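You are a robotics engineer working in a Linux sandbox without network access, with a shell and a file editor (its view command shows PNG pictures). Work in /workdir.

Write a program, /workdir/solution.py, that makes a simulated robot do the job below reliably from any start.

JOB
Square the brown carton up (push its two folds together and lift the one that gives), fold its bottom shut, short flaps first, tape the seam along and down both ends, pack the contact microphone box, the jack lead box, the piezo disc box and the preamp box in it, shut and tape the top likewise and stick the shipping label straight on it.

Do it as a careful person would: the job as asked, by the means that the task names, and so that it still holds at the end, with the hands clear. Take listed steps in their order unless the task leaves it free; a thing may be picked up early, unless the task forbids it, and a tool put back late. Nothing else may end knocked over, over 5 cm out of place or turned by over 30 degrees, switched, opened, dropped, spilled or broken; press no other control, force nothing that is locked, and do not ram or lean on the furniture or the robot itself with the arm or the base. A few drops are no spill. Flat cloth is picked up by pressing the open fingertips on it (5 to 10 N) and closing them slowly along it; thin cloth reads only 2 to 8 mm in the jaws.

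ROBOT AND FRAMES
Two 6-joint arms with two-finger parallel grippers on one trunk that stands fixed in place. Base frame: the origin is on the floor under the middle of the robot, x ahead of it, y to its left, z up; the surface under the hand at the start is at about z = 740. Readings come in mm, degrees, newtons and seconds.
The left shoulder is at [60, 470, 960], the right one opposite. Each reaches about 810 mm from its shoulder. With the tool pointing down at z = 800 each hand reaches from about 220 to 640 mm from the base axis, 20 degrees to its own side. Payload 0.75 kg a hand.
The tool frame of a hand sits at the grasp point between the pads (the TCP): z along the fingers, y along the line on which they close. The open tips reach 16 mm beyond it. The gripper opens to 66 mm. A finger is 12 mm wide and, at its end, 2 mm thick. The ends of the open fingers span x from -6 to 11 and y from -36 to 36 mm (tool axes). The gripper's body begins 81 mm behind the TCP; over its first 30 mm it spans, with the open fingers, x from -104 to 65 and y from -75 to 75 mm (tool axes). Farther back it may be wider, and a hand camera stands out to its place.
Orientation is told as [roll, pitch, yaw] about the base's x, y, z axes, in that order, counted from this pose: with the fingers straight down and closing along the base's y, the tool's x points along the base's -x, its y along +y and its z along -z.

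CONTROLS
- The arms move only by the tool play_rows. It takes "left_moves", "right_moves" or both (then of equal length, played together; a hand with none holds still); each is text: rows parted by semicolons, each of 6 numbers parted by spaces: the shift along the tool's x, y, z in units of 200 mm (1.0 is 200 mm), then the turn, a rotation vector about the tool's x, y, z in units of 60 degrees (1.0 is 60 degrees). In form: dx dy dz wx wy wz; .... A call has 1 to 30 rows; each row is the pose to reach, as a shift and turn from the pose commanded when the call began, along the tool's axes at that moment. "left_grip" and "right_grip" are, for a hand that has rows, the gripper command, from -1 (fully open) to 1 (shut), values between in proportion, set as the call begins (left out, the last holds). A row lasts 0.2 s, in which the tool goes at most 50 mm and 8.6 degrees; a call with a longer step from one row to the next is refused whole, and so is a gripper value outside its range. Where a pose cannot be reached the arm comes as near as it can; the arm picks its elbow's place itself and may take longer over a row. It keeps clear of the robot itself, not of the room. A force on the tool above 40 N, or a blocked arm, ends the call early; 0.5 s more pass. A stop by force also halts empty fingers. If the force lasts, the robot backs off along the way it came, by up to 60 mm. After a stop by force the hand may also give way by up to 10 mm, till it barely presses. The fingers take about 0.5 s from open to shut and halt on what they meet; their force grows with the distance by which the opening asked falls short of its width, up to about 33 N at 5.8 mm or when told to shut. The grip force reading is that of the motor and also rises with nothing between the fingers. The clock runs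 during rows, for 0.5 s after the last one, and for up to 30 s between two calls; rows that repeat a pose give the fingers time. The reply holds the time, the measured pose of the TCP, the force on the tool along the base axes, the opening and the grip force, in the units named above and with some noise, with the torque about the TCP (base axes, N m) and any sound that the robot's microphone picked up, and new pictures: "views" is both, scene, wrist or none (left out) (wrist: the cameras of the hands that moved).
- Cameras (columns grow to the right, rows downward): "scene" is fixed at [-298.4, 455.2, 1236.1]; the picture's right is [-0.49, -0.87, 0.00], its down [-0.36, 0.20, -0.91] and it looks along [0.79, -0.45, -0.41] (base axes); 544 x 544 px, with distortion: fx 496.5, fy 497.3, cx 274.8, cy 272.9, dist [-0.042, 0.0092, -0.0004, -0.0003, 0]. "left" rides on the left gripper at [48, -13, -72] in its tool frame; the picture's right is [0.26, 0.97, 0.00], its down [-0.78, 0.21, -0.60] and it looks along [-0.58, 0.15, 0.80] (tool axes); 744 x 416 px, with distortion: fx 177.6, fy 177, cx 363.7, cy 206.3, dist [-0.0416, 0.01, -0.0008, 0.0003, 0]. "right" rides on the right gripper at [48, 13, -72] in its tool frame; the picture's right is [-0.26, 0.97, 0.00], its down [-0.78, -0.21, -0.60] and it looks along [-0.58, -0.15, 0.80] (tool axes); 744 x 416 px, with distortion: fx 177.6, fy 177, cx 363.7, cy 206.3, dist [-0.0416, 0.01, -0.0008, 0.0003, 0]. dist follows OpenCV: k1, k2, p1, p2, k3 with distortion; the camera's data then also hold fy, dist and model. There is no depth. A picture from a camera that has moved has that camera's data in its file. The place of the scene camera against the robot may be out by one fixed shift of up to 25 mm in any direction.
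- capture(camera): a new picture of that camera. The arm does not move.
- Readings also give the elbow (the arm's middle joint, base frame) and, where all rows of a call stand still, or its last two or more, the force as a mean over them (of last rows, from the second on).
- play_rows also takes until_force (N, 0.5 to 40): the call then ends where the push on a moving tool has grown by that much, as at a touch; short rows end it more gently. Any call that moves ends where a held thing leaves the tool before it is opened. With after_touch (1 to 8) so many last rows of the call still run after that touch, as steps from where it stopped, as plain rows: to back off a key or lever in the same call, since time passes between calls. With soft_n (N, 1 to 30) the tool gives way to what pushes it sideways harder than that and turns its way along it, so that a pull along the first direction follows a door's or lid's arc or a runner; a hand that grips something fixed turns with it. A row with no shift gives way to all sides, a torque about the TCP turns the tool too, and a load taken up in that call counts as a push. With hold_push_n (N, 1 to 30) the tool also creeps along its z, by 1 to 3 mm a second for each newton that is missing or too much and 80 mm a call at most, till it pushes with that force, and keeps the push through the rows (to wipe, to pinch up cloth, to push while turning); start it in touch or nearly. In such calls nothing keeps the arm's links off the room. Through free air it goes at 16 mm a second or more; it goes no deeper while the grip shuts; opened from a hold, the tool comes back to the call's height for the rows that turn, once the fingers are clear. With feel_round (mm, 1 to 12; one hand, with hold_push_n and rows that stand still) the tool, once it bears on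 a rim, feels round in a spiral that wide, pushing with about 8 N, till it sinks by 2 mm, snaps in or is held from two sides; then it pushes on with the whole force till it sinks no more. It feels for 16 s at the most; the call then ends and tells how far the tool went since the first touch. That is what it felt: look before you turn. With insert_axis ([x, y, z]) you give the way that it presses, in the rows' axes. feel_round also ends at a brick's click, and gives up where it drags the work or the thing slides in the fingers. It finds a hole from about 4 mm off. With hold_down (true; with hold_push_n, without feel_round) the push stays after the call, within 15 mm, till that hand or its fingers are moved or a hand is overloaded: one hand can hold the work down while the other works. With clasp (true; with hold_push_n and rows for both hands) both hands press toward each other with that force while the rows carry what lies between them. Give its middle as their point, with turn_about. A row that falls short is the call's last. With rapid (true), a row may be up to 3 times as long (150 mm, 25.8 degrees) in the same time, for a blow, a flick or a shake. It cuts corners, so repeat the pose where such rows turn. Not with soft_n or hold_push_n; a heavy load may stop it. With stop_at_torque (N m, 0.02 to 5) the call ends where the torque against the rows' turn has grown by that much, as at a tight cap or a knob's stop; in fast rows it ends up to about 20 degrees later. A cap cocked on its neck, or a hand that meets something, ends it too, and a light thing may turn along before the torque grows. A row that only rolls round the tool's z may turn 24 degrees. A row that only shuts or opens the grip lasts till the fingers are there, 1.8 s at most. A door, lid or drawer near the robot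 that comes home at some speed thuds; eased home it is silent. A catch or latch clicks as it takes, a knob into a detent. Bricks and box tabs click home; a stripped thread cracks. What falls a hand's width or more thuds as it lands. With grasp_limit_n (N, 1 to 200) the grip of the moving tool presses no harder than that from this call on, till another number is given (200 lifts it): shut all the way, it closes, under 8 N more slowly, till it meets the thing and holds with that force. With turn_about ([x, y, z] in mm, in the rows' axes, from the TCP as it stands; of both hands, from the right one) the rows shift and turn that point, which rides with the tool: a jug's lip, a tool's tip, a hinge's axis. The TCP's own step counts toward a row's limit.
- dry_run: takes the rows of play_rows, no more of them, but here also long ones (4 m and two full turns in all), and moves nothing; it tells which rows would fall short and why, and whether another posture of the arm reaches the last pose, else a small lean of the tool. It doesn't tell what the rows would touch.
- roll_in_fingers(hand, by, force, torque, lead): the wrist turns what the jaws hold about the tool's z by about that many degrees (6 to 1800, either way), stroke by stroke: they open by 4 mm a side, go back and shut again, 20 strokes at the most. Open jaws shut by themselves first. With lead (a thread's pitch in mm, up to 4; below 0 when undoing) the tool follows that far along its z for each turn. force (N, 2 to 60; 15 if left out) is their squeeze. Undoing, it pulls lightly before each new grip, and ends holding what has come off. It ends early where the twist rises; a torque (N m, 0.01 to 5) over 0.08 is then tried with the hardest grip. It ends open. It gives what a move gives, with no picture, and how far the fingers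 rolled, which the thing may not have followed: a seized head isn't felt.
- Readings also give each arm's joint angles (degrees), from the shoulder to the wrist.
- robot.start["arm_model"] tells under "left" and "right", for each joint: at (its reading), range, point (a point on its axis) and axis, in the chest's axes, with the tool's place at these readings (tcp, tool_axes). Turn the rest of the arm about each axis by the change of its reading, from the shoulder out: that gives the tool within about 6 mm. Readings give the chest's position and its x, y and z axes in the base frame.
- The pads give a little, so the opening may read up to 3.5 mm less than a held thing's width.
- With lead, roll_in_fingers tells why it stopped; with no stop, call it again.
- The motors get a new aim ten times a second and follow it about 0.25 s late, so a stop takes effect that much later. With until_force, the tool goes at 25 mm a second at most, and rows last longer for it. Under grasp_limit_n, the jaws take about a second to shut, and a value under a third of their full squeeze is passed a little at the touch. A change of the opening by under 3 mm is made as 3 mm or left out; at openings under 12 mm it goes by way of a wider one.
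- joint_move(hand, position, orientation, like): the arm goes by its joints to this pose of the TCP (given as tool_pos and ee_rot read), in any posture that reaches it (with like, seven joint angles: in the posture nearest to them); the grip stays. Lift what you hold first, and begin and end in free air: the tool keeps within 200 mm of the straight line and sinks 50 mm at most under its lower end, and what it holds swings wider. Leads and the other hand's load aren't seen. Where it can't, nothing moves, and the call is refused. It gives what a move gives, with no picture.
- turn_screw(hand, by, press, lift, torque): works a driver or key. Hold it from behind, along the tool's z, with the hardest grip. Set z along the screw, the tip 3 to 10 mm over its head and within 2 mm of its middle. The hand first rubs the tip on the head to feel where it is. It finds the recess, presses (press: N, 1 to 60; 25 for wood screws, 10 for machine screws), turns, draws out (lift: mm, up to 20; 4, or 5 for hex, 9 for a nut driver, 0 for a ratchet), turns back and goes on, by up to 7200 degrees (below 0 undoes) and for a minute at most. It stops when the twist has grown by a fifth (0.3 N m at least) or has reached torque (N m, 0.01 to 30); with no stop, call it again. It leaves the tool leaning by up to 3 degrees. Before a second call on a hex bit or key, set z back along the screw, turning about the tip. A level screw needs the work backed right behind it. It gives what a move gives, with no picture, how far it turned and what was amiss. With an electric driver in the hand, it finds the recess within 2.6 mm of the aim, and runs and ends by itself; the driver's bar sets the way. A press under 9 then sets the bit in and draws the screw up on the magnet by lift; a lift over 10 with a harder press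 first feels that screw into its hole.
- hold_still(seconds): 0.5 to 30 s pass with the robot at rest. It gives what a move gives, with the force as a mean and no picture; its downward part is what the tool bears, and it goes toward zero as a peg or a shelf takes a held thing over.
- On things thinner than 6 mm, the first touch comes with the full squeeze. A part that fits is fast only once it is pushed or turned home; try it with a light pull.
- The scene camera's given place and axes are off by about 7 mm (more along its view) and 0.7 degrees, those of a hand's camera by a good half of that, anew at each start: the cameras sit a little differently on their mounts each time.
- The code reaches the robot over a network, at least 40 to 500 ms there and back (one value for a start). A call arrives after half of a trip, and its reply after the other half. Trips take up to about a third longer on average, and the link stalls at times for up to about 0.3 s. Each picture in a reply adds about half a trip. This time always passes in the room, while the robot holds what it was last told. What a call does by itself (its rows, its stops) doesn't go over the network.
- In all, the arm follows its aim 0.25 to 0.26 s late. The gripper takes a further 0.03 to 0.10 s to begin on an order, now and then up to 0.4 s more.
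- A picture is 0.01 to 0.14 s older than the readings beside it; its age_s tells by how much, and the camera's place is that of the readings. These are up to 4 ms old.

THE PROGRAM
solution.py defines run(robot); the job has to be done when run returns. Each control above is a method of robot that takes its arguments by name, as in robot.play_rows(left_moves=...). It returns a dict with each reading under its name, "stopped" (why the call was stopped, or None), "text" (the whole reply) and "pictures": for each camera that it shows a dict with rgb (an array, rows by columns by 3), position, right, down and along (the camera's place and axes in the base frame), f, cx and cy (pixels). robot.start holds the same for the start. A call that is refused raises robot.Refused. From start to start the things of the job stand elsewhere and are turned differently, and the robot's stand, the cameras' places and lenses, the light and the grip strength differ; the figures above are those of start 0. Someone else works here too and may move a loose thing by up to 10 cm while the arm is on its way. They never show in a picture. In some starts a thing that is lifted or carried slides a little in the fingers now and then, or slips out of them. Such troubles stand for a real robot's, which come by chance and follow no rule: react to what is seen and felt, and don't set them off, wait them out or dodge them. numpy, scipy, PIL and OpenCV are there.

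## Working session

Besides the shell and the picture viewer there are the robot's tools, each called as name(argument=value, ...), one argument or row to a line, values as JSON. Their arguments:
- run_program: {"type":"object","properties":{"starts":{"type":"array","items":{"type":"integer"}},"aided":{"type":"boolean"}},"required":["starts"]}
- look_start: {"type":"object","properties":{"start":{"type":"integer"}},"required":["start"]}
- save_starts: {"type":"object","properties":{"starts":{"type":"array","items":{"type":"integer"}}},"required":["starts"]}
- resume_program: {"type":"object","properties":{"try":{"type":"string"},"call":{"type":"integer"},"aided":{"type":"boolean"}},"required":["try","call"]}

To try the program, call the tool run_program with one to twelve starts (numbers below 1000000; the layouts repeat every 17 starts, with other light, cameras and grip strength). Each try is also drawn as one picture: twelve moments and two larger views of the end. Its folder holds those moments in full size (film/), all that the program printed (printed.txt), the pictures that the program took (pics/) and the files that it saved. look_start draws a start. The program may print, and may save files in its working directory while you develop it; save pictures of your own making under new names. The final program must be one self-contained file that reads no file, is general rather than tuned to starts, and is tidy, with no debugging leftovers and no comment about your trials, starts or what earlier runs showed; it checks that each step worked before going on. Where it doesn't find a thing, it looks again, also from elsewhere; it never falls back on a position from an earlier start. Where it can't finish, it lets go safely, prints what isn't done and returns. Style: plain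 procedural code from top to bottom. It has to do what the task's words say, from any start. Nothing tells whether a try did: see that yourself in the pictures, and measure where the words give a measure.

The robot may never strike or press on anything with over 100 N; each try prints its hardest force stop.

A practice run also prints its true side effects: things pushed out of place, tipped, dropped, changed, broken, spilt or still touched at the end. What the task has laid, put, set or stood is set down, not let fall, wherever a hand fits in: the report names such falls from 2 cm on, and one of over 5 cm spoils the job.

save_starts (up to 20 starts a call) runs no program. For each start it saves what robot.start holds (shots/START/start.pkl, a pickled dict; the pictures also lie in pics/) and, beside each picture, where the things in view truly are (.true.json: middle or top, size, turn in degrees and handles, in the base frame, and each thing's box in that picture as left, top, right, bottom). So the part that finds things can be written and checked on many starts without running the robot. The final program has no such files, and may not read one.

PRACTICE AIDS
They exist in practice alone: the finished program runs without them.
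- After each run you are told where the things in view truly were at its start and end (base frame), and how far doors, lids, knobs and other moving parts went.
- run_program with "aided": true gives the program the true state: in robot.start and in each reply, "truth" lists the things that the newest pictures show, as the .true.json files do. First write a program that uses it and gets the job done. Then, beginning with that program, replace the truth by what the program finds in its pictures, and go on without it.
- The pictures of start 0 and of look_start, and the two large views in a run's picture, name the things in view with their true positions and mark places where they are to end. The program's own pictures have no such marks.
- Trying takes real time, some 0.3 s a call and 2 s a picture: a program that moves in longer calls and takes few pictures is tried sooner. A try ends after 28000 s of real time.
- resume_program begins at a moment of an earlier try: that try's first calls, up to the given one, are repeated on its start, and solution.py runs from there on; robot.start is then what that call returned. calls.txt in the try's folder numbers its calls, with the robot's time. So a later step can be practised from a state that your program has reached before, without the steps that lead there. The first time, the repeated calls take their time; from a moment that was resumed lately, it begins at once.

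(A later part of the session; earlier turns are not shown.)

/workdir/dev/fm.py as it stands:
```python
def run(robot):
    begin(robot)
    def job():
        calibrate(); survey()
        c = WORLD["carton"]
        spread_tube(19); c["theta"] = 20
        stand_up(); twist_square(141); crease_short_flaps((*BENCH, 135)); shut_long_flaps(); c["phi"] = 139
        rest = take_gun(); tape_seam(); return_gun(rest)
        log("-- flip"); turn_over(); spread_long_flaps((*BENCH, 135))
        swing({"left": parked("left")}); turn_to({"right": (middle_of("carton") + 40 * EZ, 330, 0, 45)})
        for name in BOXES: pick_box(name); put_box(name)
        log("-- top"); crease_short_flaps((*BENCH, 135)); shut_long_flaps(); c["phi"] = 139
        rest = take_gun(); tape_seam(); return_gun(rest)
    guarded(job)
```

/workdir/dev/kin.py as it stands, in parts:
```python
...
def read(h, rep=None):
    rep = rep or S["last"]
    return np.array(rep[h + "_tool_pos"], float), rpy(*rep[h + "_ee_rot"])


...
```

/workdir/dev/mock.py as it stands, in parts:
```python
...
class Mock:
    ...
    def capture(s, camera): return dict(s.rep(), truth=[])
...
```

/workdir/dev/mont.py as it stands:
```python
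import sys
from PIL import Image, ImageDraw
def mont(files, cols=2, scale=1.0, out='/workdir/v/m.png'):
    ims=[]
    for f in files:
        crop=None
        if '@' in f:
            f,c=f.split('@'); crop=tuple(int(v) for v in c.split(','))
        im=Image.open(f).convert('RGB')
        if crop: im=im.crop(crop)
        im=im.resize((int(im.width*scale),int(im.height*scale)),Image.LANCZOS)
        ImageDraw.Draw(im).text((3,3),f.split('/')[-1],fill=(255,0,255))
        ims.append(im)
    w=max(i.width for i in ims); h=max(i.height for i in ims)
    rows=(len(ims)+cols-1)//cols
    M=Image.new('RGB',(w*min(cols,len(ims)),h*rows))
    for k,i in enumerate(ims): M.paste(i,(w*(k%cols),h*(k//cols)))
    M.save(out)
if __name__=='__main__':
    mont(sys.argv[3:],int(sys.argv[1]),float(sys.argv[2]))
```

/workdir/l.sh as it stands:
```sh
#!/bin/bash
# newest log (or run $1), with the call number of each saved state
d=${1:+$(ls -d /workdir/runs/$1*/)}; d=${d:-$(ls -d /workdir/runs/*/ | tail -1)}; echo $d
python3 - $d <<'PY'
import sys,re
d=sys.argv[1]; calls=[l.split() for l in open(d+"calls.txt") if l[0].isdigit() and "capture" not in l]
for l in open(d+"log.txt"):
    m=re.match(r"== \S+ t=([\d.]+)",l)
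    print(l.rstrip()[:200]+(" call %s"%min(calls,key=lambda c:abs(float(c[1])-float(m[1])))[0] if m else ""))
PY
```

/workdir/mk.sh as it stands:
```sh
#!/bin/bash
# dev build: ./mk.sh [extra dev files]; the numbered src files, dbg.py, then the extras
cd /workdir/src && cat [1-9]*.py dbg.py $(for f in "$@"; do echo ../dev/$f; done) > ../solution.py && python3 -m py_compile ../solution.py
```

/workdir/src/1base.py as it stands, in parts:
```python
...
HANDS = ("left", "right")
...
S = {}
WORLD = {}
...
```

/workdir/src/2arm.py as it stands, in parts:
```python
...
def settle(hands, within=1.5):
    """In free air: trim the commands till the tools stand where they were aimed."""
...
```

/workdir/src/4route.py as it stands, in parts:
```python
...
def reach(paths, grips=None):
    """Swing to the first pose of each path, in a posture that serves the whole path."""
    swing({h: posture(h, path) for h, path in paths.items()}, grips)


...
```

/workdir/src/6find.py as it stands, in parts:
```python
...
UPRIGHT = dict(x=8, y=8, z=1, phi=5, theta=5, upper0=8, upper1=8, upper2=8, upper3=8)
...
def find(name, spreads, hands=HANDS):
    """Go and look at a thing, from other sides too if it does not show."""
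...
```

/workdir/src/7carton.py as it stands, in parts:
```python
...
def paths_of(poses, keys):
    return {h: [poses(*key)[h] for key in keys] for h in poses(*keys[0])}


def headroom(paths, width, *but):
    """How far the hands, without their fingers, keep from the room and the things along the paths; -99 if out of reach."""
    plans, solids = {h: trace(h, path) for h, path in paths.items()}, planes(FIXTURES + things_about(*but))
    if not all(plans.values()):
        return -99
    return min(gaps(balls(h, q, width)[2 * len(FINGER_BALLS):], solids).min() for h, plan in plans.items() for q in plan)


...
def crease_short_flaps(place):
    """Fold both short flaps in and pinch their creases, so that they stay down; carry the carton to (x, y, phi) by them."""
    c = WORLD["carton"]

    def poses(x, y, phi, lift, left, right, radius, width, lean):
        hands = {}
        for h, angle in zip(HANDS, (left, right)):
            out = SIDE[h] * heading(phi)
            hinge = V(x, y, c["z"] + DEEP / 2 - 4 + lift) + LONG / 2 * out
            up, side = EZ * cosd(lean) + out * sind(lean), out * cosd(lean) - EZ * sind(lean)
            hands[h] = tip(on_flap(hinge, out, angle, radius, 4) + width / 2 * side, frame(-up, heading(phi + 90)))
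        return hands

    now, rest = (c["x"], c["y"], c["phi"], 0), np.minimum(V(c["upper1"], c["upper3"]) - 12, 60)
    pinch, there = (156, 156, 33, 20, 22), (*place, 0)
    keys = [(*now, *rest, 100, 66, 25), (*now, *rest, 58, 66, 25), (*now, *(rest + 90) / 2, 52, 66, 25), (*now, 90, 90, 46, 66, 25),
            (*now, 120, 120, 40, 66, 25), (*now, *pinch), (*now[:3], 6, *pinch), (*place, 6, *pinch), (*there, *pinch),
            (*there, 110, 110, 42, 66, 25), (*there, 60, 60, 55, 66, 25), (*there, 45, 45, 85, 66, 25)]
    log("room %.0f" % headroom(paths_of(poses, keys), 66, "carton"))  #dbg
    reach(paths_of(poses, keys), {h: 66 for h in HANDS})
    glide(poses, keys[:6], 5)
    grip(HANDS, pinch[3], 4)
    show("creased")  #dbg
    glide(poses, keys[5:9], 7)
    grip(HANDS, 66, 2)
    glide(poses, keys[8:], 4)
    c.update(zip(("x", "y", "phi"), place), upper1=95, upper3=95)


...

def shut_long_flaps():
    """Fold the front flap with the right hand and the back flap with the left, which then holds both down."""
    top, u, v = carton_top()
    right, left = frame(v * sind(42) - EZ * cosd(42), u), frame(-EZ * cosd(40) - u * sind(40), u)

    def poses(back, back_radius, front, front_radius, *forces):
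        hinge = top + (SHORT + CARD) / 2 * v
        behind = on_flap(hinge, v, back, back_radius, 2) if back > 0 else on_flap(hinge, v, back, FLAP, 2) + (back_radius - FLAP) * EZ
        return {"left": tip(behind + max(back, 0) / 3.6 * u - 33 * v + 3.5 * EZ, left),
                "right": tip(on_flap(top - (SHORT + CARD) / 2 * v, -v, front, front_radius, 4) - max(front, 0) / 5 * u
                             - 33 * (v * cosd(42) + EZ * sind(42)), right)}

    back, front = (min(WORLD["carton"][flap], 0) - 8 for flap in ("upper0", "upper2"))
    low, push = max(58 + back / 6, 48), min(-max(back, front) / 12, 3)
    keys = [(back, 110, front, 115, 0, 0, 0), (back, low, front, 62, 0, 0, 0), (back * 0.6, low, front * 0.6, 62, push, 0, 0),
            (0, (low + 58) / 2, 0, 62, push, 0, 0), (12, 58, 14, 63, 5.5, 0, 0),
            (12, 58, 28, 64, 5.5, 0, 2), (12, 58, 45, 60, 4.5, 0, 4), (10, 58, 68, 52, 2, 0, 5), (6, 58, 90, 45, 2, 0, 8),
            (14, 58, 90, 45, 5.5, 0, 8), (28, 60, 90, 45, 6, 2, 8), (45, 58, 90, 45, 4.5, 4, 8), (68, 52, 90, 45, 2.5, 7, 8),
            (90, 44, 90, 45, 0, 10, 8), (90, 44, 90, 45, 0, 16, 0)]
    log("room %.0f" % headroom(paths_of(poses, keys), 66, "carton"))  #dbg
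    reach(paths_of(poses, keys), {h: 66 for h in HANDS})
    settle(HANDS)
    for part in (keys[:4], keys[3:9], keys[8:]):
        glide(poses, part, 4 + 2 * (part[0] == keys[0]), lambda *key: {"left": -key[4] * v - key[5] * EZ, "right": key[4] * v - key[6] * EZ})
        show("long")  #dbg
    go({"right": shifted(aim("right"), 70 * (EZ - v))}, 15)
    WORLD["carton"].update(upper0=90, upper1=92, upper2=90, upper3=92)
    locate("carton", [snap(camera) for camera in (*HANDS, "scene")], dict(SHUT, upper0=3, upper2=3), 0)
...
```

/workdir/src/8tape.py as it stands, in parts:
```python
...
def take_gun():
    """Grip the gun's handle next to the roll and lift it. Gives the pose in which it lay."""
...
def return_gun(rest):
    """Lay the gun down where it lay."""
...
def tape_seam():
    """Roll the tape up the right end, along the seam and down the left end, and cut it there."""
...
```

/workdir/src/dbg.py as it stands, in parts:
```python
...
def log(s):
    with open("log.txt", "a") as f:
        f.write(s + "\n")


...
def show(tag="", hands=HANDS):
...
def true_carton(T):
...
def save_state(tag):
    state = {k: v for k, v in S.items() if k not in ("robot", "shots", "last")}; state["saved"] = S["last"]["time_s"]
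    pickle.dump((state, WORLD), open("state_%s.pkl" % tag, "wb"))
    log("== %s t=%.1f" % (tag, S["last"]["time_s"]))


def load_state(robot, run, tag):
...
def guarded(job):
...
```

View /workdir/runs/070_start0/peek.jpg

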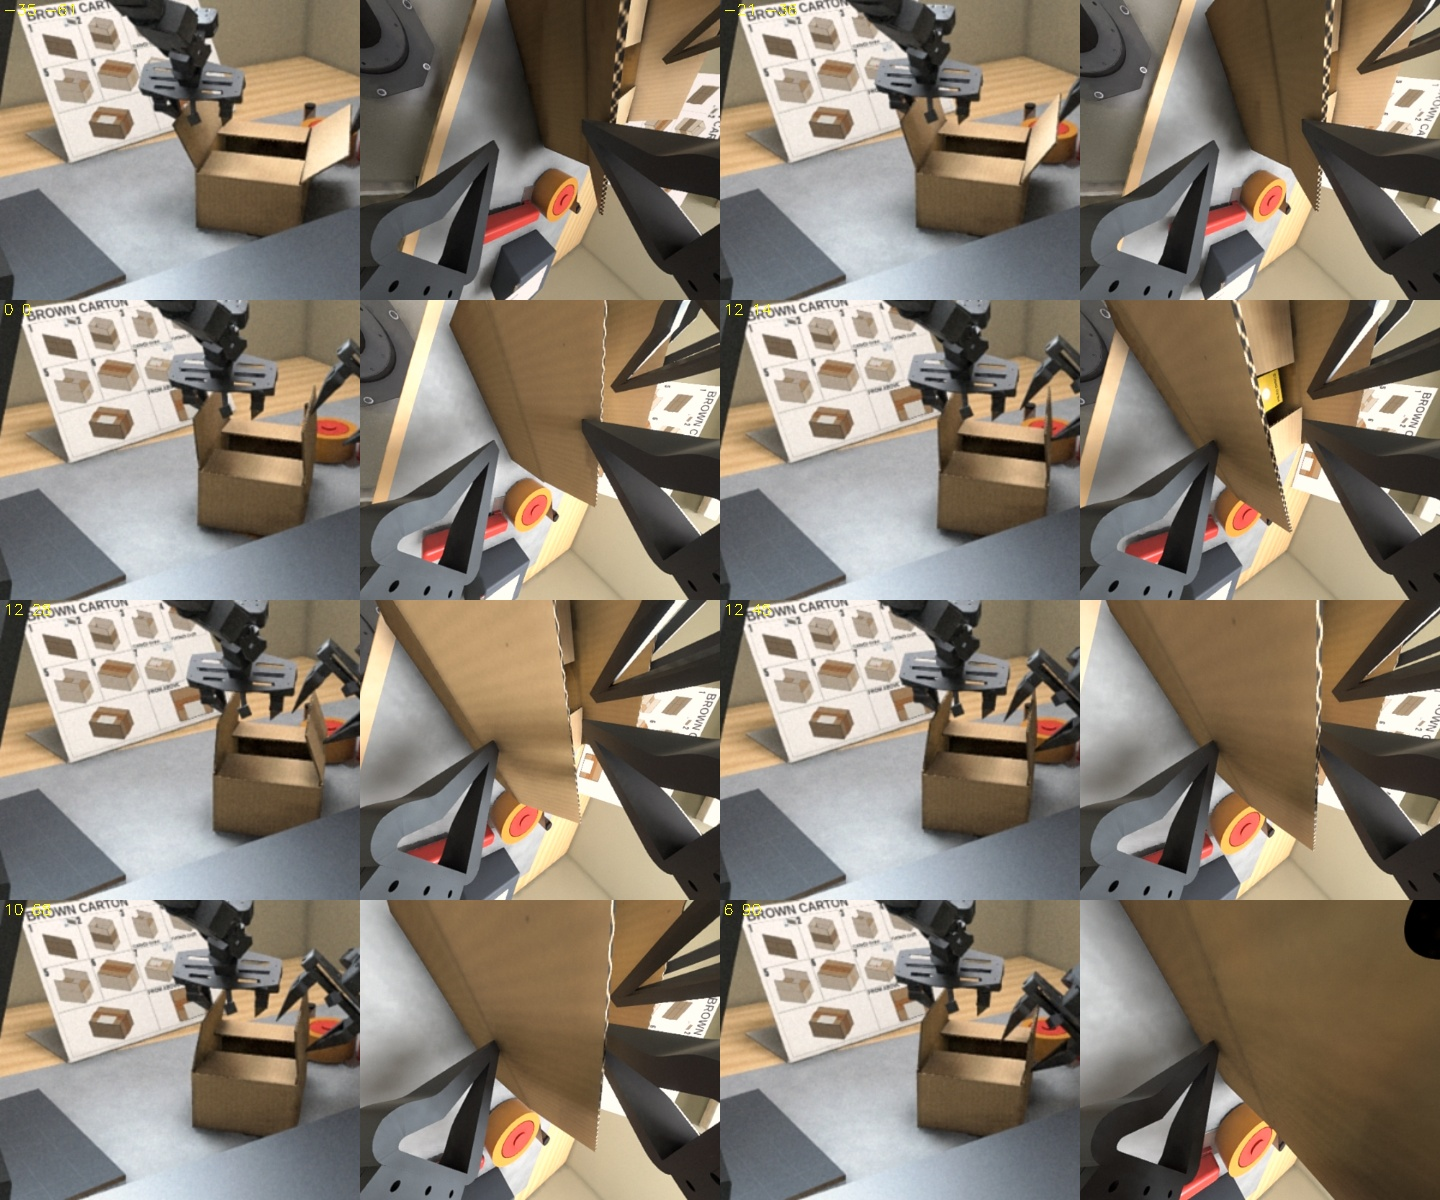

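```bash
cd /workdir && python3 - <<'E'
s=open('src/7carton.py').read()
a=s.index('    back, front = (min(WORLD'); b=s.index('    log("room %.0f" % headroom(paths_of(poses, keys), 66, "carton"))  #dbg\n    reach(paths_of(poses, keys), {h: 66 for h in HANDS})\n    settle(HANDS)\n    for part')
s=s[:a]+'''    back, front = (min(WORLD["carton"][flap], 0) - 8 for flap in ("upper0", "upper2"))
    low, first = 40 - back / 7, min(-max(back, front) / 14, 2.5)
    keys = [(back, 110, front, 115, 0, 0, 0), (back, low, front, 57, 0, 0, 0), (back * 0.6, low, front * 0.6, 57, first, 0, 0),
            (0, 41, 0, 57, first, 0, 0), (2, 40, 14, 57, force, 0, 0), (2, 40, 28, 58, force, 0, 2),
            (2, 40, 45, 56, 0.8 * force, 0, 4), (2, 40, 68, 50, 0.35 * force, 0, 5), (0, 40, 90, 45, 0.35 * force, 0, 8),
            (14, 44, 90, 45, force + 2, 0, 8), (28, 46, 90, 45, force + 2, 2, 8), (45, 46, 90, 45, force, 4, 8),
            (68, 45, 90, 45, 2.5, 7, 8), (90, 44, 90, 45, 0, 10, 8), (90, 44, 90, 45, 0, 16, 0)]
'''+s[b:]
s=s.replace('def shut_long_flaps():\n    """Fold the front flap with the right hand and the back flap with the left, which then holds both down."""','def shut_long_flaps(force):\n    """Fold the front flap with the right hand and the back flap with the left, which then holds both down.\n\n    The left hand first braces the back flap low down, with about the force that a flap takes.\n    """')
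open('src/7carton.py','w').write(s)
E
cat > dev/f7.py <<'E'
_glide = glide
def peeking(poses, keys, n=6, pushes=None, **options):
    for a, b in zip(keys, keys[1:]):
        ok = _glide(poses, [a, b], n, pushes, **options)
        r = S["robot"].capture(camera="scene"); r2 = S["robot"].capture(camera="right")
        show("%d %d %s" % (b[0], b[2], true_carton({t["name"]: t for t in r["truth"] + r2["truth"]})))
def run(robot):
    load_state(robot, "068_start0", "creased")
    def job():
        global glide
        glide = peeking
        ok = shut_long_flaps(2.5); save_state("shut")
        glide = _glide
        if ok:
            rest = take_gun(); log("taped %s" % tape_seam()); save_state("taped")
            return_gun(rest); find("carton", UPRIGHT); save_state("top")
    guarded(job)
E
sed -i 's/shut_long_flaps()/shut_long_flaps(5)/' dev/fm.py
./mk.sh f7.py
```

```text
(no output)
```

resume_program(
  try="068_start0",
  call=336,
  aided=true,
)

```text
start 0: the program ran to its end; ended at 848 s after 138 calls; force stops 0; side effects: none; picture: runs/071_start0/film.png
truly, at the start (base frame, mm): brown carton middle [424.0, 85.0, 742.0], turned -90.0 degrees; contact microphone box middle [418.0, 416.0, 767.0], turned 76.0 degrees; brown carton inside top [382.0, 85.0, 818.0], turned -90.0 degrees; jack lead box middle [453.0, 251.0, 764.0], turned -176.0 degrees; piezo disc box middle [603.0, 314.0, 762.0], turned 47.0 degrees; preamp box middle [312.0, 270.0, 766.0], turned 41.0 degrees; shipping label middle [427.0, -441.0, 815.0], turned -84.0 degrees; brown carton back bottom flap middle [338.0, -65.0, 751.0], turned to 0.0 degrees (shut 90.0, open 0.0); brown carton back wall middle [425.0, -65.0, 751.0], turned to 178.0 degrees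 (shut 90.0, open 0.0); brown carton right bottom flap middle [342.0, -95.0, 744.0], turned to -0.0 degrees (shut 90.0, open 0.0); brown carton front bottom flap middle [338.0, 85.0, 742.0], turned to 0.0 degrees (shut 90.0, open 0.0); brown carton left bottom flap middle [342.0, 115.0, 748.0], turned to 0.0 degrees (shut 90.0, open 0.0); brown carton back top flap middle [511.0, -65.0, 751.0], turned to 0.0 degrees (shut 90.0, open 0.0); brown carton left wall middle [424.0, 115.0, 748.0], turned to 2.0 degrees (shut 90.0, open 0.0); brown carton front top flap middle [511.0, 85.0, 742.0], turned to 0.0 degrees (shut 90.0, open 0.0); brown carton left top flap middle [507.0, 115.0, 748.0], turned to 0.0 degrees (shut 90.0, open 0.0)
truly, at the end (base frame, mm): brown carton middle [442.0, 23.0, 790.0], turned -43.0 degrees; shipping label middle [427.0, -441.0, 815.0], turned -84.0 degrees; brown carton left top flap middle [337.0, 14.0, 834.0], turned to 90.2 degrees (shut 90.0, open 0.0); brown carton back top flap middle [360.0, -58.0, 838.0], turned to 90.3 degrees (shut 90.0, open 0.0); brown carton front top flap middle [417.0, -5.0, 838.0], turned to 90.3 degrees (shut 90.0, open 0.0); brown carton right top flap middle [440.0, -77.0, 834.0], turned to 90.0 degrees (shut 90.0, open 0.0); brown carton back wall middle [334.0, -86.0, 790.0], turned to 87.9 degrees (shut 90.0, open 0.0); brown carton left wall middle [310.0, 40.0, 790.0], turned to 92.1 degrees (shut 90.0, open 0.0); brown carton right wall middle [467.0, -104.0, 790.0], turned to 92.1 degrees (shut 90.0, open 0.0); red tape gun middle [443.0, -262.0, 769.0], turned 6.0 degrees; label feeder middle [453.0, -438.0, 777.0], turned -84.0 degrees; order board middle [442.0, 357.0, 744.0], turned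 -83.0 degrees
truly, parts that move: brown carton back bottom flap turns from 90 (shut) to 0 (open) degrees: 0 at the start, 0 to 90.1 on the way, 90 at the end; brown carton back wall turns from 90 (shut) to 0 (open) degrees: 178 at the start, 87.8 to 178 on the way, 87.9 at the end; brown carton right bottom flap turns from 90 (shut) to 0 (open) degrees: -0 at the start, -0 to 89.8 on the way, 89.7 at the end; brown carton front bottom flap turns from 90 (shut) to 0 (open) degrees: 0 at the start, 0 to 0 on the way, 0 at the end; brown carton left bottom flap turns from 90 (shut) to 0 (open) degrees: 0 at the start, 0 to 89.8 on the way, 89.8 at the end; brown carton back top flap turns from 90 (shut) to 0 (open) degrees: 0 at the start, -52.4 to 90.4 on the way, 90.3 at the end; brown carton left wall turns from 90 (shut) to 0 (open) degrees: 2 at the start, 2 to 92.2 on the way, 92.1 at the end; brown carton front top flap turns from 90 (shut) to 0 (open) degrees: 0 at the start, -26.5 to 90.3 on the way, 90.3 at the end
```

```bash
cd /workdir && ./l.sh
```

```text
/workdir/runs/071_start0/
room 21
-35 -61 [391,-28,790] yaw -43 tilt 90 phi 137 th 92 b 90/90/?/90 t -50/89/-26/86 t=684.7 | l [445,43,879] off [1,0,-5] F [2,-1,4] w 65.7 | r [277,-149,850] off [0,-1,-2] F [-4,-5,3] w 66.0
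-21 -36 [391,-28,790] yaw -43 tilt 90 phi 137 th 92 b 90/?/?/90 t -32/89/-18/86 t=687.2 | l [427,27,886] off [-5,-5,-7] F [3,-1,-5] w 65.9 | r [287,-136,870] off [0,1,-1] F [-1,1,-3] w 65.8
0 0 [390,-28,790] yaw -43 tilt 90 phi 137 th 92 b 90/?/?/90 t 2/89/-6/86 t=689.8 | l [417,13,890] off [3,1,-5] F [-4,11,1] w 66.0 | r [310,-111,884] off [0,2,-1] F [-4,-8,1] w 65.7
long t=689.8 | l [417,13,890] off [3,1,-5] F [-4,11,1] w 66.0 | r [310,-111,884] off [0,2,-1] F [-4,-8,1] w 65.7
2 14 [390,-28,790] yaw -43 tilt 90 phi 137 th 92 b 90/?/?/90 t 15/89/-4/86 t=692.0 | l [416,11,891] off [4,1,-4] F [1,4,3] w 66.0 | r [320,-101,886] off [-2,4,2] F [-5,-6,3] w 65.9
2 28 [390,-28,790] yaw -43 tilt 90 phi 137 th 92 b 90/?/?/90 t 28/89/-4/86 t=694.0 | l [416,11,891] off [4,1,-4] F [0,4,3] w 66.0 | r [332,-95,881] off [-1,2,0] F [-5,-5,3] w 65.8
2 45 [390,-28,790] yaw -43 tilt 90 phi 137 th 92 b 90/?/?/90 t 44/89/-4/86 t=696.3 | l [416,11,890] off [3,0,-4] F [0,3,4] w 66.0 | r [342,-86,870] off [-3,4,0] F [-5,-5,6] w 66.0
2 68 [390,-28,790] yaw -43 tilt 90 phi 137 th 92 b 90/?/?/90 t 65/89/-4/87 t=698.3 | l [417,11,889] off [4,1,-5] F [0,4,4] w 66.0 | r [349,-82,851] off [-5,5,0] F [-3,-2,7] w 66.0
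0 90 [388,-32,790] yaw -43 tilt 90 phi 137 th 92 b 90/?/?/90 t 90/90/-7/90 t=700.4 | l [416,11,889] off [2,-1,-5] F [0,3,2] w 65.9 | r [350,-86,829] off [-7,4,-3] F [2,2,6] w 66.0
long t=700.4 | l [416,11,889] off [2,-1,-5] F [0,3,2] w 65.9 | r [350,-86,829] off [-7,4,-3] F [2,2,6] w 66.0
14 90 [388,-32,790] yaw -43 tilt 90 phi 137 th 92 b 90/?/?/90 t 90/90/4/90 t=702.7 | l [406,6,891] off [2,0,-7] F [11,-8,-5] w 66.0 | r [350,-87,829] off [-7,3,-4] F [-5,-5,10] w 66.0
28 90 [388,-32,790] yaw -43 tilt 90 phi 137 th 92 b 90/?/?/90 t 90/90/18/90 t=704.8 | l [397,3,890] off [4,2,-5] F [9,-3,-2] w 66.0 | r [350,-86,829] off [-7,4,-3] F [-5,-3,11] w 66.0
45 90 [388,-32,790] yaw -43 tilt 90 phi 137 th 92 b 90/?/?/90 t 90/90/31/90 t=706.8 | l [391,-2,886] off [9,2,-2] F [5,1,10] w 66.0 | r [350,-86,829] off [-7,4,-3] F [-1,2,6] w 66.0
68 90 [388,-32,790] yaw -43 tilt 90 phi 137 th 92 b 90/?/?/90 t 90/90/62/90 t=708.9 | l [381,-3,868] off [10,4,-5] F [6,-2,11] w 66.0 | r [350,-86,829] off [-7,4,-4] F [-2,2,6] w 66.0
90 90 [388,-32,790] yaw -43 tilt 90 phi 137 th 92 b 90/?/?/90 t 90/90/85/90 t=710.9 | l [377,-3,858] off [13,2,2] F [5,-2,19] w 65.6 | r [350,-86,829] off [-6,4,-3] F [0,4,6] w 66.0
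90 90 [388,-32,790] yaw -43 tilt 90 phi 137 th 92 b 90/?/?/90 t 90/90/88/90 t=713.0 | l [376,-3,857] off [12,2,1] F [6,-4,25] w 65.5 | r [351,-86,829] off [-6,4,-3] F [-2,-1,4] w 66.0
long t=713.0 | l [376,-3,857] off [12,2,1] F [6,-4,25] w 65.5 | r [351,-86,829] off [-6,4,-3] F [-2,-1,4] w 66.0
  see#3 carton 0.86 [387,-33,790] phi 137 th 88 89/92/90/92 || [388,-32,790] yaw -43 tilt 90 phi 137 th 92 b ?/?/?/? t 90/90/89/90
== shut t=716.0 call 383
  see#5 gun 0.86 [398,-285,770] phi 7 tilt 0 || err [-2, 0, 1] yaw -1 tilt 0
gun t=737.3 | r [399,-286,770] off [1,0,2] F [-2,-1,2] w 21.7
  see#7 gun 0.68 [0,-0,-3] phi 1 tilt 86 || err [-3, -2, -1] yaw 34 tilt 86
grasp [-0.4  0.2  0.7] [157.8  30.4 100.4]
  see#9 carton 0.79 [387,-32,790] phi 137 th 88 89/92/90/92 || [388,-32,790] yaw -43 tilt 90 phi 137 th 92 b ?/?/?/? t 90/90/90/90
  -142 -52 -40 read [-141,1,-49] F [6,-7,0] w 21.7 true [-141,4,-48] lean -40 tip -0 c [-1,0]
  -130 -52 -40 read [-130,1,-54] F [-8,11,-10] w 21.7 true [-131,5,-53] lean -40 tip -0 c [-1,0]
  -120 -52 -40 read [-121,-2,-51] F [-9,6,-10] w 21.7 true [-123,1,-50] lean -40 tip -0 c [-1,0] r
  -120 -30 -38 read [-120,-1,-29] F [-12,9,-10] w 21.7 true [-124,4,-29] lean -37 tip -1 c [-1,0] snap, r
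  -120  -8 -28 read [-120,1,-5] F [-11,10,-7] w 21.7 true [-124,4,-6] lean -27 tip -1 c [-1,0] r
  -116   9 -21 read [-102,1,12] F [-5,10,-5] w 21.7 true [-106,6,12] lean -22 tip 0 c [-1,0]
   -98  14 -20 read [-93,-1,11] F [-6,11,-3] w 21.7 true [-93,4,13] lean -21 tip 0 c [-1,0]
   -80  14 -18 read [-81,-3,10] F [-4,8,0] w 21.7 true [-79,1,12] lean -19 tip 0 c [-1,0] r
   -55  14 -16 read [-54,-1,9] F [-3,8,2] w 21.7 true [-52,2,12] lean -18 tip -0 c [-1,0] r
   -30  14 -15 read [-30,-1,9] F [-3,7,1] w 21.7 true [-27,1,12] lean -16 tip 0 c [-1,0] r
behind t=786.6 | l [420,24,856] off [0,-6,4] F [2,0,26] w 65.7
  see#11 carton 0.81 [387,-33,790] phi 137 th 88 89/92/90/92 || [388,-32,790] yaw -43 tilt 90 phi 137 th 92 b ?/?/?/? t 90/90/90/90
     5  14 -12 read [8,-1,8] F [-2,8,2] w 21.7 true [12,2,13] lean -14 tip -0 c [-1,1] r
    40  14  -5 read [42,-4,10] F [-1,0,3] w 21.7 true [47,0,12] lean -7 tip -0 c [-1,1] r
    70  14  12 read [68,2,11] F [-4,-5,7] w 21.7 true [74,4,13] lean 12 tip -0 c [-1,1] r
  see#13 carton 0.86 [387,-32,790] phi 137 th 88 89/92/90/92 || [388,-32,790] yaw -43 tilt 90 th 92 b ?/?/?/? t 90/90/90/?
    92  14  28 read [84,0,12] F [-5,-6,4] w 21.7 true [84,1,14] lean 30 tip 0 c [-1,1] r
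   108  13  40 read [102,1,12] F [-7,-8,1] w 21.7 true [103,2,13] lean 41 tip 0 c [-1,1]
   118   4  48 read [118,-3,-9] F [-9,-9,-3] w 21.7 true [120,-1,-9] lean 46 tip 0 c [-1,1]
   120 -12  55 read [117,-2,-26] F [-9,-9,-3] w 21.7 true [119,1,-27] lean 52 tip -0 c [-1,1]
   120 -32  59 read [116,-1,-40] F [-8,-8,-2] w 21.7 true [119,-1,-41] lean 57 tip 0 c [-1,1]
   120 -52  59 read [116,0,-52] F [-2,-4,-1] w 21.7 true [121,2,-55] lean 58 tip -0 c [-1,1]
   120 -52  50 read [116,0,-47] F [13,11,-8] w 21.7 true [120,1,-48] lean 50 tip -0 c [-1,1]
   120 -52  42 read [116,-2,-51] F [12,10,-8] w 21.7 true [120,0,-51] lean 41 tip -0 c [-1,1]
   123 -52  35 read [119,-1,-50] F [11,9,-7] w 21.7 true [125,-1,-51] lean 33 tip 0 c [-1,1] snap
   150 -42  35 read [155,1,-40] F [-9,-9,-3] w 21.7 true [158,1,-40] lean 33 tip -0 c [-1,1]
   150  39  15 read [153,0,39] F [8,10,-4] w 21.7 true [157,2,40] lean 13 tip -0 c [-1,1]
taped False
== taped t=819.9 call 461
gun down t=836.8 | r [398,-285,771] off [0,0,2] F [-4,-4,3] w 21.7
  see#16 carton 0.85 [387,-33,791] phi 137 th 88 89/82/88/88 || [388,-32,790] yaw -43 tilt 90 phi 137 th 92 b ?/?/?/? t 90/90/90/90
== top t=847.1 call 471
```

```bash
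cd /workdir && ls runs/071_start0 runs/071_start0/film; ls runs/071_start0/pics | tail -12
```

```text
runs/071_start0:
calls.txt
film
film.png
log.txt
pics
printed.txt
see_003_car.jpg
see_005_gun.jpg
see_007_gun.jpg
see_009_car.jpg
see_011_car.jpg
see_013_car.jpg
see_016_car.jpg
shots.pkl
solution.py
state_shut.pkl
state_taped.pkl
state_top.pkl

runs/071_start0/film:
00_668s.png
01_692s.png
02_701s.png
03_711s.png
04_755s.png
05_763s.png
06_770s.png
07_787s.png
08_795s.png
09_805s.png
10_813s.png
11_848s.png
514_scene.json
514_scene.png
516_scene.json
516_scene.png
518_scene.json
518_scene.png
530_left.json
530_left.png
531_right.json
531_right.png
532_scene.json
532_scene.png
```

View /workdir/runs/071_start0/film.png

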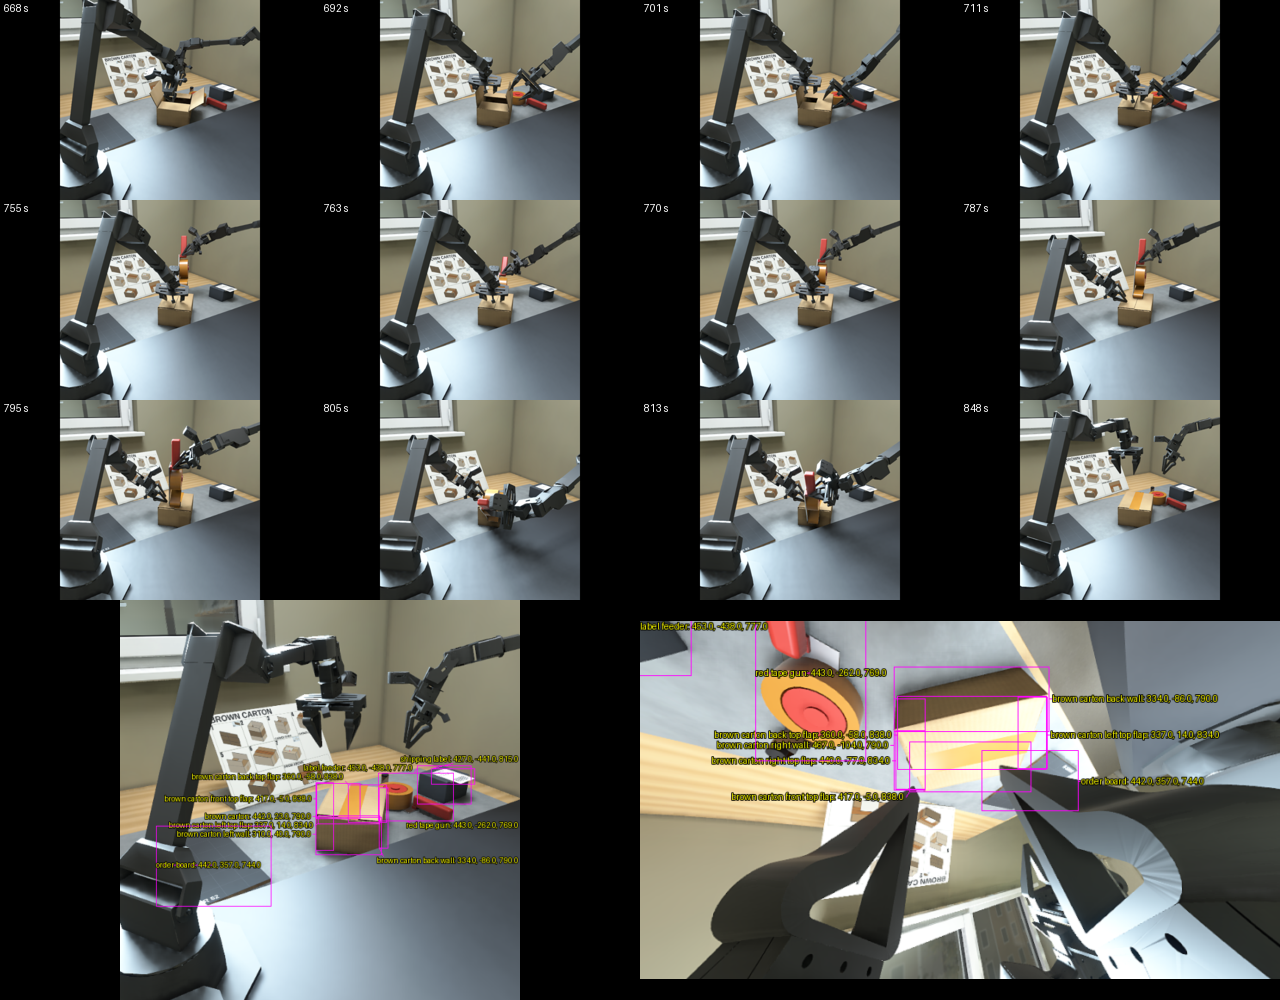

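```bash
cd /workdir && python3 dev/mont.py 2 1.0 runs/071_start0/pics/531_right.png runs/071_start0/pics/530_left.png && python3 dev/mont.py 3 2.2 runs/071_start0/pics/531_right.png@250,0,500,220 runs/071_start0/pics/532_scene.png@220,200,420,400 runs/071_start0/film/10_813s.png@220,180,420,400; ./l.sh 066 | head -40; ./l.sh 065 | head -16
```

```text
/workdir/runs/066_start0/
  see#2 gun 0.78 [1,-0,0] phi 0 tilt 88 || err [-3, -2, -1] yaw 36 tilt 88
grasp [ 2.6  0.3 -1.2] [157.1  32.9 103.4]
  see#4 carton 0.92 [389,-27,863] phi 139 th 90 92/92/88/92 || [389,-24,864] yaw -41 tilt 90 phi 139 th 92 b 90/90/90/? t 3/-1/?/?
  -142 -52 -40 read [-143,-3,-54] F [4,-5,-2] w 21.8 true [-143,2,-52] lean -40 tip 0 c [2,1]
  -130 -52 -40 read [-130,0,-55] F [-9,11,-6] w 21.8 true [-132,5,-56] lean -40 tip -0 c [2,1]
  -120 -52 -40 read [-117,-1,-52] F [-13,10,-6] w 21.8 true [-120,2,-52] lean -39 tip -1 c [2,1]
  -120 -30 -38 read [-115,0,-27] F [-6,3,-12] w 21.9 true [-120,5,-31] lean -36 tip -1 c [2,1] r
  -120  -8 -28 read [-115,2,-5] F [-9,11,-6] w 21.9 true [-120,7,-8] lean -26 tip -1 c [2,1]
  -118   8 -21 read [-110,1,8] F [-4,5,-6] w 21.9 true [-116,6,6] lean -20 tip -0 c [2,1]
  -116   9 -21 read [-110,0,9] F [-6,8,-6] w 21.9 true [-115,5,6] lean -20 tip -0 c [2,1]
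  -112  10 -21 read [-108,1,11] F [-6,8,-5] w 21.9 true [-114,7,9] lean -20 tip -1 c [2,1]
  -110  11 -21 read [-97,3,16] F [-5,11,-4] w 21.9 true [-101,10,13] lean -21 tip -1 c [2,1]
   -98  14 -20 read [-93,2,14] F [-3,6,-1] w 21.8 true [-95,6,14] lean -20 tip -0 c [2,1] r
   -80  14 -18 read [-75,-2,12] F [-5,9,4] w 21.8 true [-75,1,14] lean -19 tip 0 c [2,1] r
   -55  14 -16 read [-55,-1,12] F [-4,8,6] w 21.8 true [-54,1,13] lean -16 tip 0 c [2,1] r
   -30  14 -15 read [-29,-1,11] F [-4,8,5] w 21.8 true [-28,1,14] lean -16 tip 0 c [2,1] r
behind t=281.5 | l [419,33,930] off [0,-2,5] F [3,-2,24] w 65.8
  see#6 carton 0.80 [385,-22,863] phi 139 th 90 92/92/88/92 || [389,-24,864] yaw -41 tilt 90 phi 139 th 92 b 90/90/90/? t 3/-1/4/?
     5  14 -12 read [9,0,11] F [-2,7,5] w 21.8 true [11,3,14] lean -13 tip -0 c [-4,2] rr
    40  14  -5 read [40,-5,12] F [-2,-7,1] w 21.8 true [42,-5,13] lean -6 tip 1 c [-4,3] r
    70  14  12 read [69,2,12] F [-4,-5,4] w 21.9 true [71,3,14] lean 12 tip 0 c [-3,7] r
  see#8 carton 0.82 [389,-18,863] phi 139 th 90 92/92/88/92 || [393,-19,864] yaw -41 tilt 90 th 92 b 90/90/90/? t 8/-1/-1/1
    92  14  28 read [90,1,12] F [-6,-7,0] w 21.8 true [92,0,14] lean 28 tip 1 c [-4,5] r
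   108  13  40 read [111,0,4] F [-10,-10,-6] w 21.8 true [114,-1,5] lean 38 tip 0 c [-4,5]
   118   4  48 read [115,2,-2] F [-9,-9,-5] w 21.8 true [116,1,0] lean 47 tip 0 c [-4,5]
   120 -12  55 read [115,2,-18] F [-10,-11,-5] w 21.8 true [117,0,-17] lean 53 tip 0 c [-4,5]
   120 -32  59 read [114,0,-38] F [-10,-10,-4] w 21.8 true [116,0,-37] lean 58 tip 0 c [-4,5]
   120 -52  59 read [114,0,-49] F [2,0,-1] w 21.8 true [117,-1,-49] lean 58 tip 0 c [-4,5]
   120 -52  50 read [114,-2,-50] F [14,13,-7] w 21.8 true [115,-2,-48] lean 51 tip 0 c [-4,5]
   120 -52  42 read [114,-1,-51] F [14,12,-6] w 21.8 true [115,-2,-49] lean 43 tip 0 c [-4,5]
   123 -52  35 read [118,0,-51] F [11,11,-5] w 21.8 true [119,-2,-50] lean 35 tip 0 c [-4,5] snap
   150 -42  35 read [157,0,-40] F [-8,-9,-6] w 21.8 true [158,0,-39] lean 33 tip -0 c [-4,5]
   150  39  15 read [148,2,35] F [2,3,-8] w 21.8 true [151,1,38] lean 14 tip 1 c [-4,5]
== taped t=317.5 call 169
gun down t=334.7 | r [397,-285,769] off [3,3,3] F [-3,-3,4] w 21.8
  see#10 gun 0.85 [398,-286,770] phi 7 tilt 0 || err [-1, -1, 1] yaw -1 tilt 0
  see#13 carton 0.87 [387,-26,864] phi 139 th 92 89/87/86/91 || [388,-25,864] yaw -41 tilt 90 phi 139 th 92 b 90/90/90/90 t 2/-1/1/1
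== bottom t=351.6 call 182
/workdir/runs/065_start0/
  see#2 gun 0.77 [1,-0,0] phi 0 tilt 87 || err [-3, -2, -1] yaw 36 tilt 88
grasp [ 2.5  0.3 -1.2] [157.1  32.9 103.3]
  see#4 carton 0.92 [389,-27,863] phi 139 th 90 92/92/88/92 || [389,-24,864] yaw -41 tilt 90 phi 139 th 92 b 90/90/90/? t 3/-1/?/?
  -142 -52 -40 read [-144,-2,-55] F [3,-3,-1] w 21.8 true [-144,3,-55] lean -39 tip -0 c [2,1]
  -130 -52 -40 read [-130,0,-56] F [-10,11,-7] w 21.8 true [-131,2,-56] lean -40 tip 0 c [2,1]
  -120 -52 -40 read [-117,-1,-52] F [-12,10,-8] w 21.9 true [-119,4,-53] lean -39 tip -1 c [2,1]
  -120 -30 -40 read [-115,0,-29] F [-5,3,-11] w 21.9 true [-119,6,-33] lean -38 tip -1 c [2,1] r
  -120  -8 -37 read [-115,1,-6] F [-5,2,-10] w 21.9 true [-119,6,-9] lean -36 tip -1 c [2,1]
     lag read [-101,5,21] F [-2,3,-9] w 21.9 true [-107,9,18] lean -33 tip -0 c [2,1]
     lag read [-105,3,21] F [-8,12,-4] w 21.9 true [-110,7,19] lean -31 tip -1 c [2,1]
  -118  15 -33 read [-105,2,18] F [-8,12,-3] w 21.9 true [-109,6,15] lean -31 tip -1 c [2,1]
     lag read [-86,-2,13] F [-6,10,0] w 21.8 true [-88,2,13] lean -29 tip -0 c [2,1] snap, r
     lag read [-94,-5,13] F [6,-9,-6] w 21.8 true [-95,-1,14] lean -27 tip -1 c [2,1]
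  -100  14 -28 read [-99,-3,13] F [5,-7,-3] w 21.8 true [-101,2,13] lean -27 tip -1 c [2,1]
     lag read [-103,2,9] F [-7,8,5] w 21.9 true [-97,5,14] lean -25 tip 0 c [2,1] r
```

View /workdir/v/m.png

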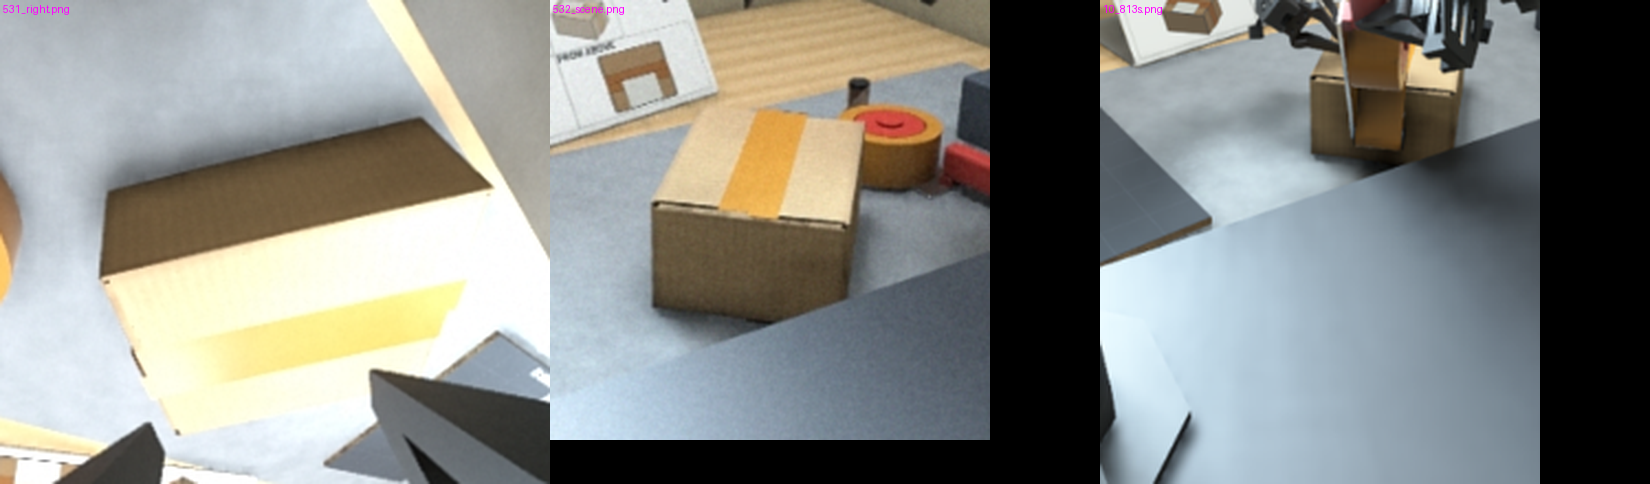

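```bash
cd /workdir && ls runs/066_start0/pics | tail -6; ls runs/067_start0/pics | grep scene.png | head -4; ls runs/045_start0/pics | tail -8;  python3 dev/mont.py 4 2.0 $(ls runs/066_start0/pics/*scene.png | tail -1)@220,160,420,400 $(ls runs/067_start0/pics/*scene.png | head -1)@220,160,420,400 $(ls runs/045_start0/film/*.png | tail -1)@220,160,420,400 runs/071_start0/film/00_668s.png@220,160,420,400 runs/071_start0/film/09_805s.png@220,160,420,400 runs/071_start0/film/10_813s.png@220,160,420,400 runs/071_start0/film/11_848s.png@220,160,420,400 $(ls runs/066_start0/film/*.png | tail -1)@220,160,420,400
```

```text
219_left.json
219_left.png
220_right.json
220_right.png
221_scene.json
221_scene.png
239_scene.png
256_scene.png
261_scene.png
264_scene.pngls: cannot access 'runs/045_start0/pics': No such file or directory
ls: cannot access 'runs/045_start0/film/*.png': No such file or directory
Traceback (most recent call last):
  File "/workdir/dev/mont.py", line 20, in <module>
    mont(sys.argv[3:],int(sys.argv[1]),float(sys.argv[2]))
    ~~~~^^^^^^^^^^^^^^^^^^^^^^^^^^^^^^^^^^^^^^^^^^^^^^^^^^
  File "/workdir/dev/mont.py", line 9, in mont
    im=Image.open(f).convert('RGB')
       ~~~~~~~~~~^^^
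FileNotFoundError: [Errno 2] No such file or directory: ''
```

View /workdir/v/m.png

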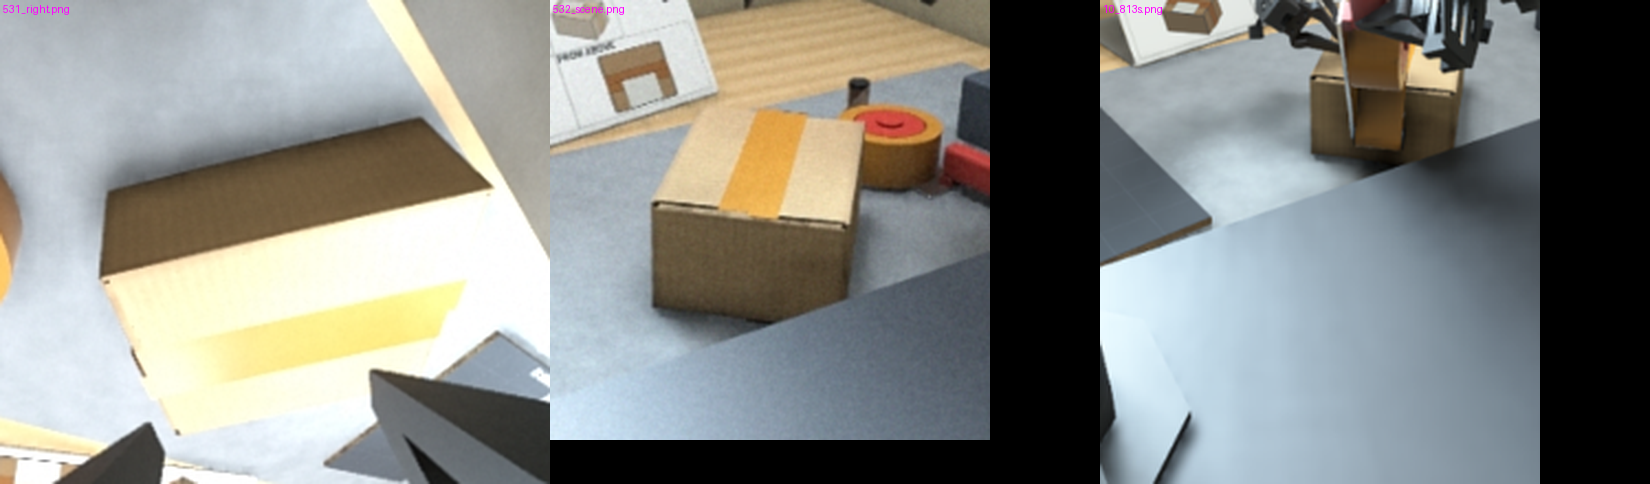

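```bash
cd /workdir && ls runs | tr '\n' ' '; B=@220,160,420,400; python3 dev/mont.py 4 2.0 runs/066_start0/pics/221_scene.png$B runs/067_start0/pics/239_scene.png$B runs/067_start0/pics/256_scene.png$B runs/071_start0/film/00_668s.png$B runs/071_start0/film/03_711s.png$B runs/071_start0/film/09_805s.png$B runs/071_start0/film/10_813s.png$B runs/071_start0/film/11_848s.png$B
```

```text
002_start2 003_start2 004_start2 005_start3 006_start2 006_start3 007_start3 008_start2 009_start2 010_start2 011_start2 012_start2 013_start2 014_start2 015_start2 016_start2 017_start2 018_start2 019_start2 020_start2 021_start2 022_start2 023_start2 024_start2 025_start2 026_start2 027_start2 028_start2 029_start2 030_start2 031_start2 032_start2 033_start2 034_start2 035_start2 036_start2 037_start2 038_start2 039_start2 040_start2 041_start2 042_start2 043_start2 044_start2 045_start2 046_start2 047_start2 048_start2 049_start2 050_start2 051_start2 052_start2 053_start0 053_start10 053_start12 053_start16 053_start2 054_start0 054_start10 054_start12 054_start16 054_start2 055_start0 055_start1 055_start10 056_start0 057_start0 058_start0 059_start0 060_start0 061_start0 062_start0 063_start0 064_start0 065_start0 066_start0 067_start0 068_start0 069_start0 070_start0 071_start0 
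```

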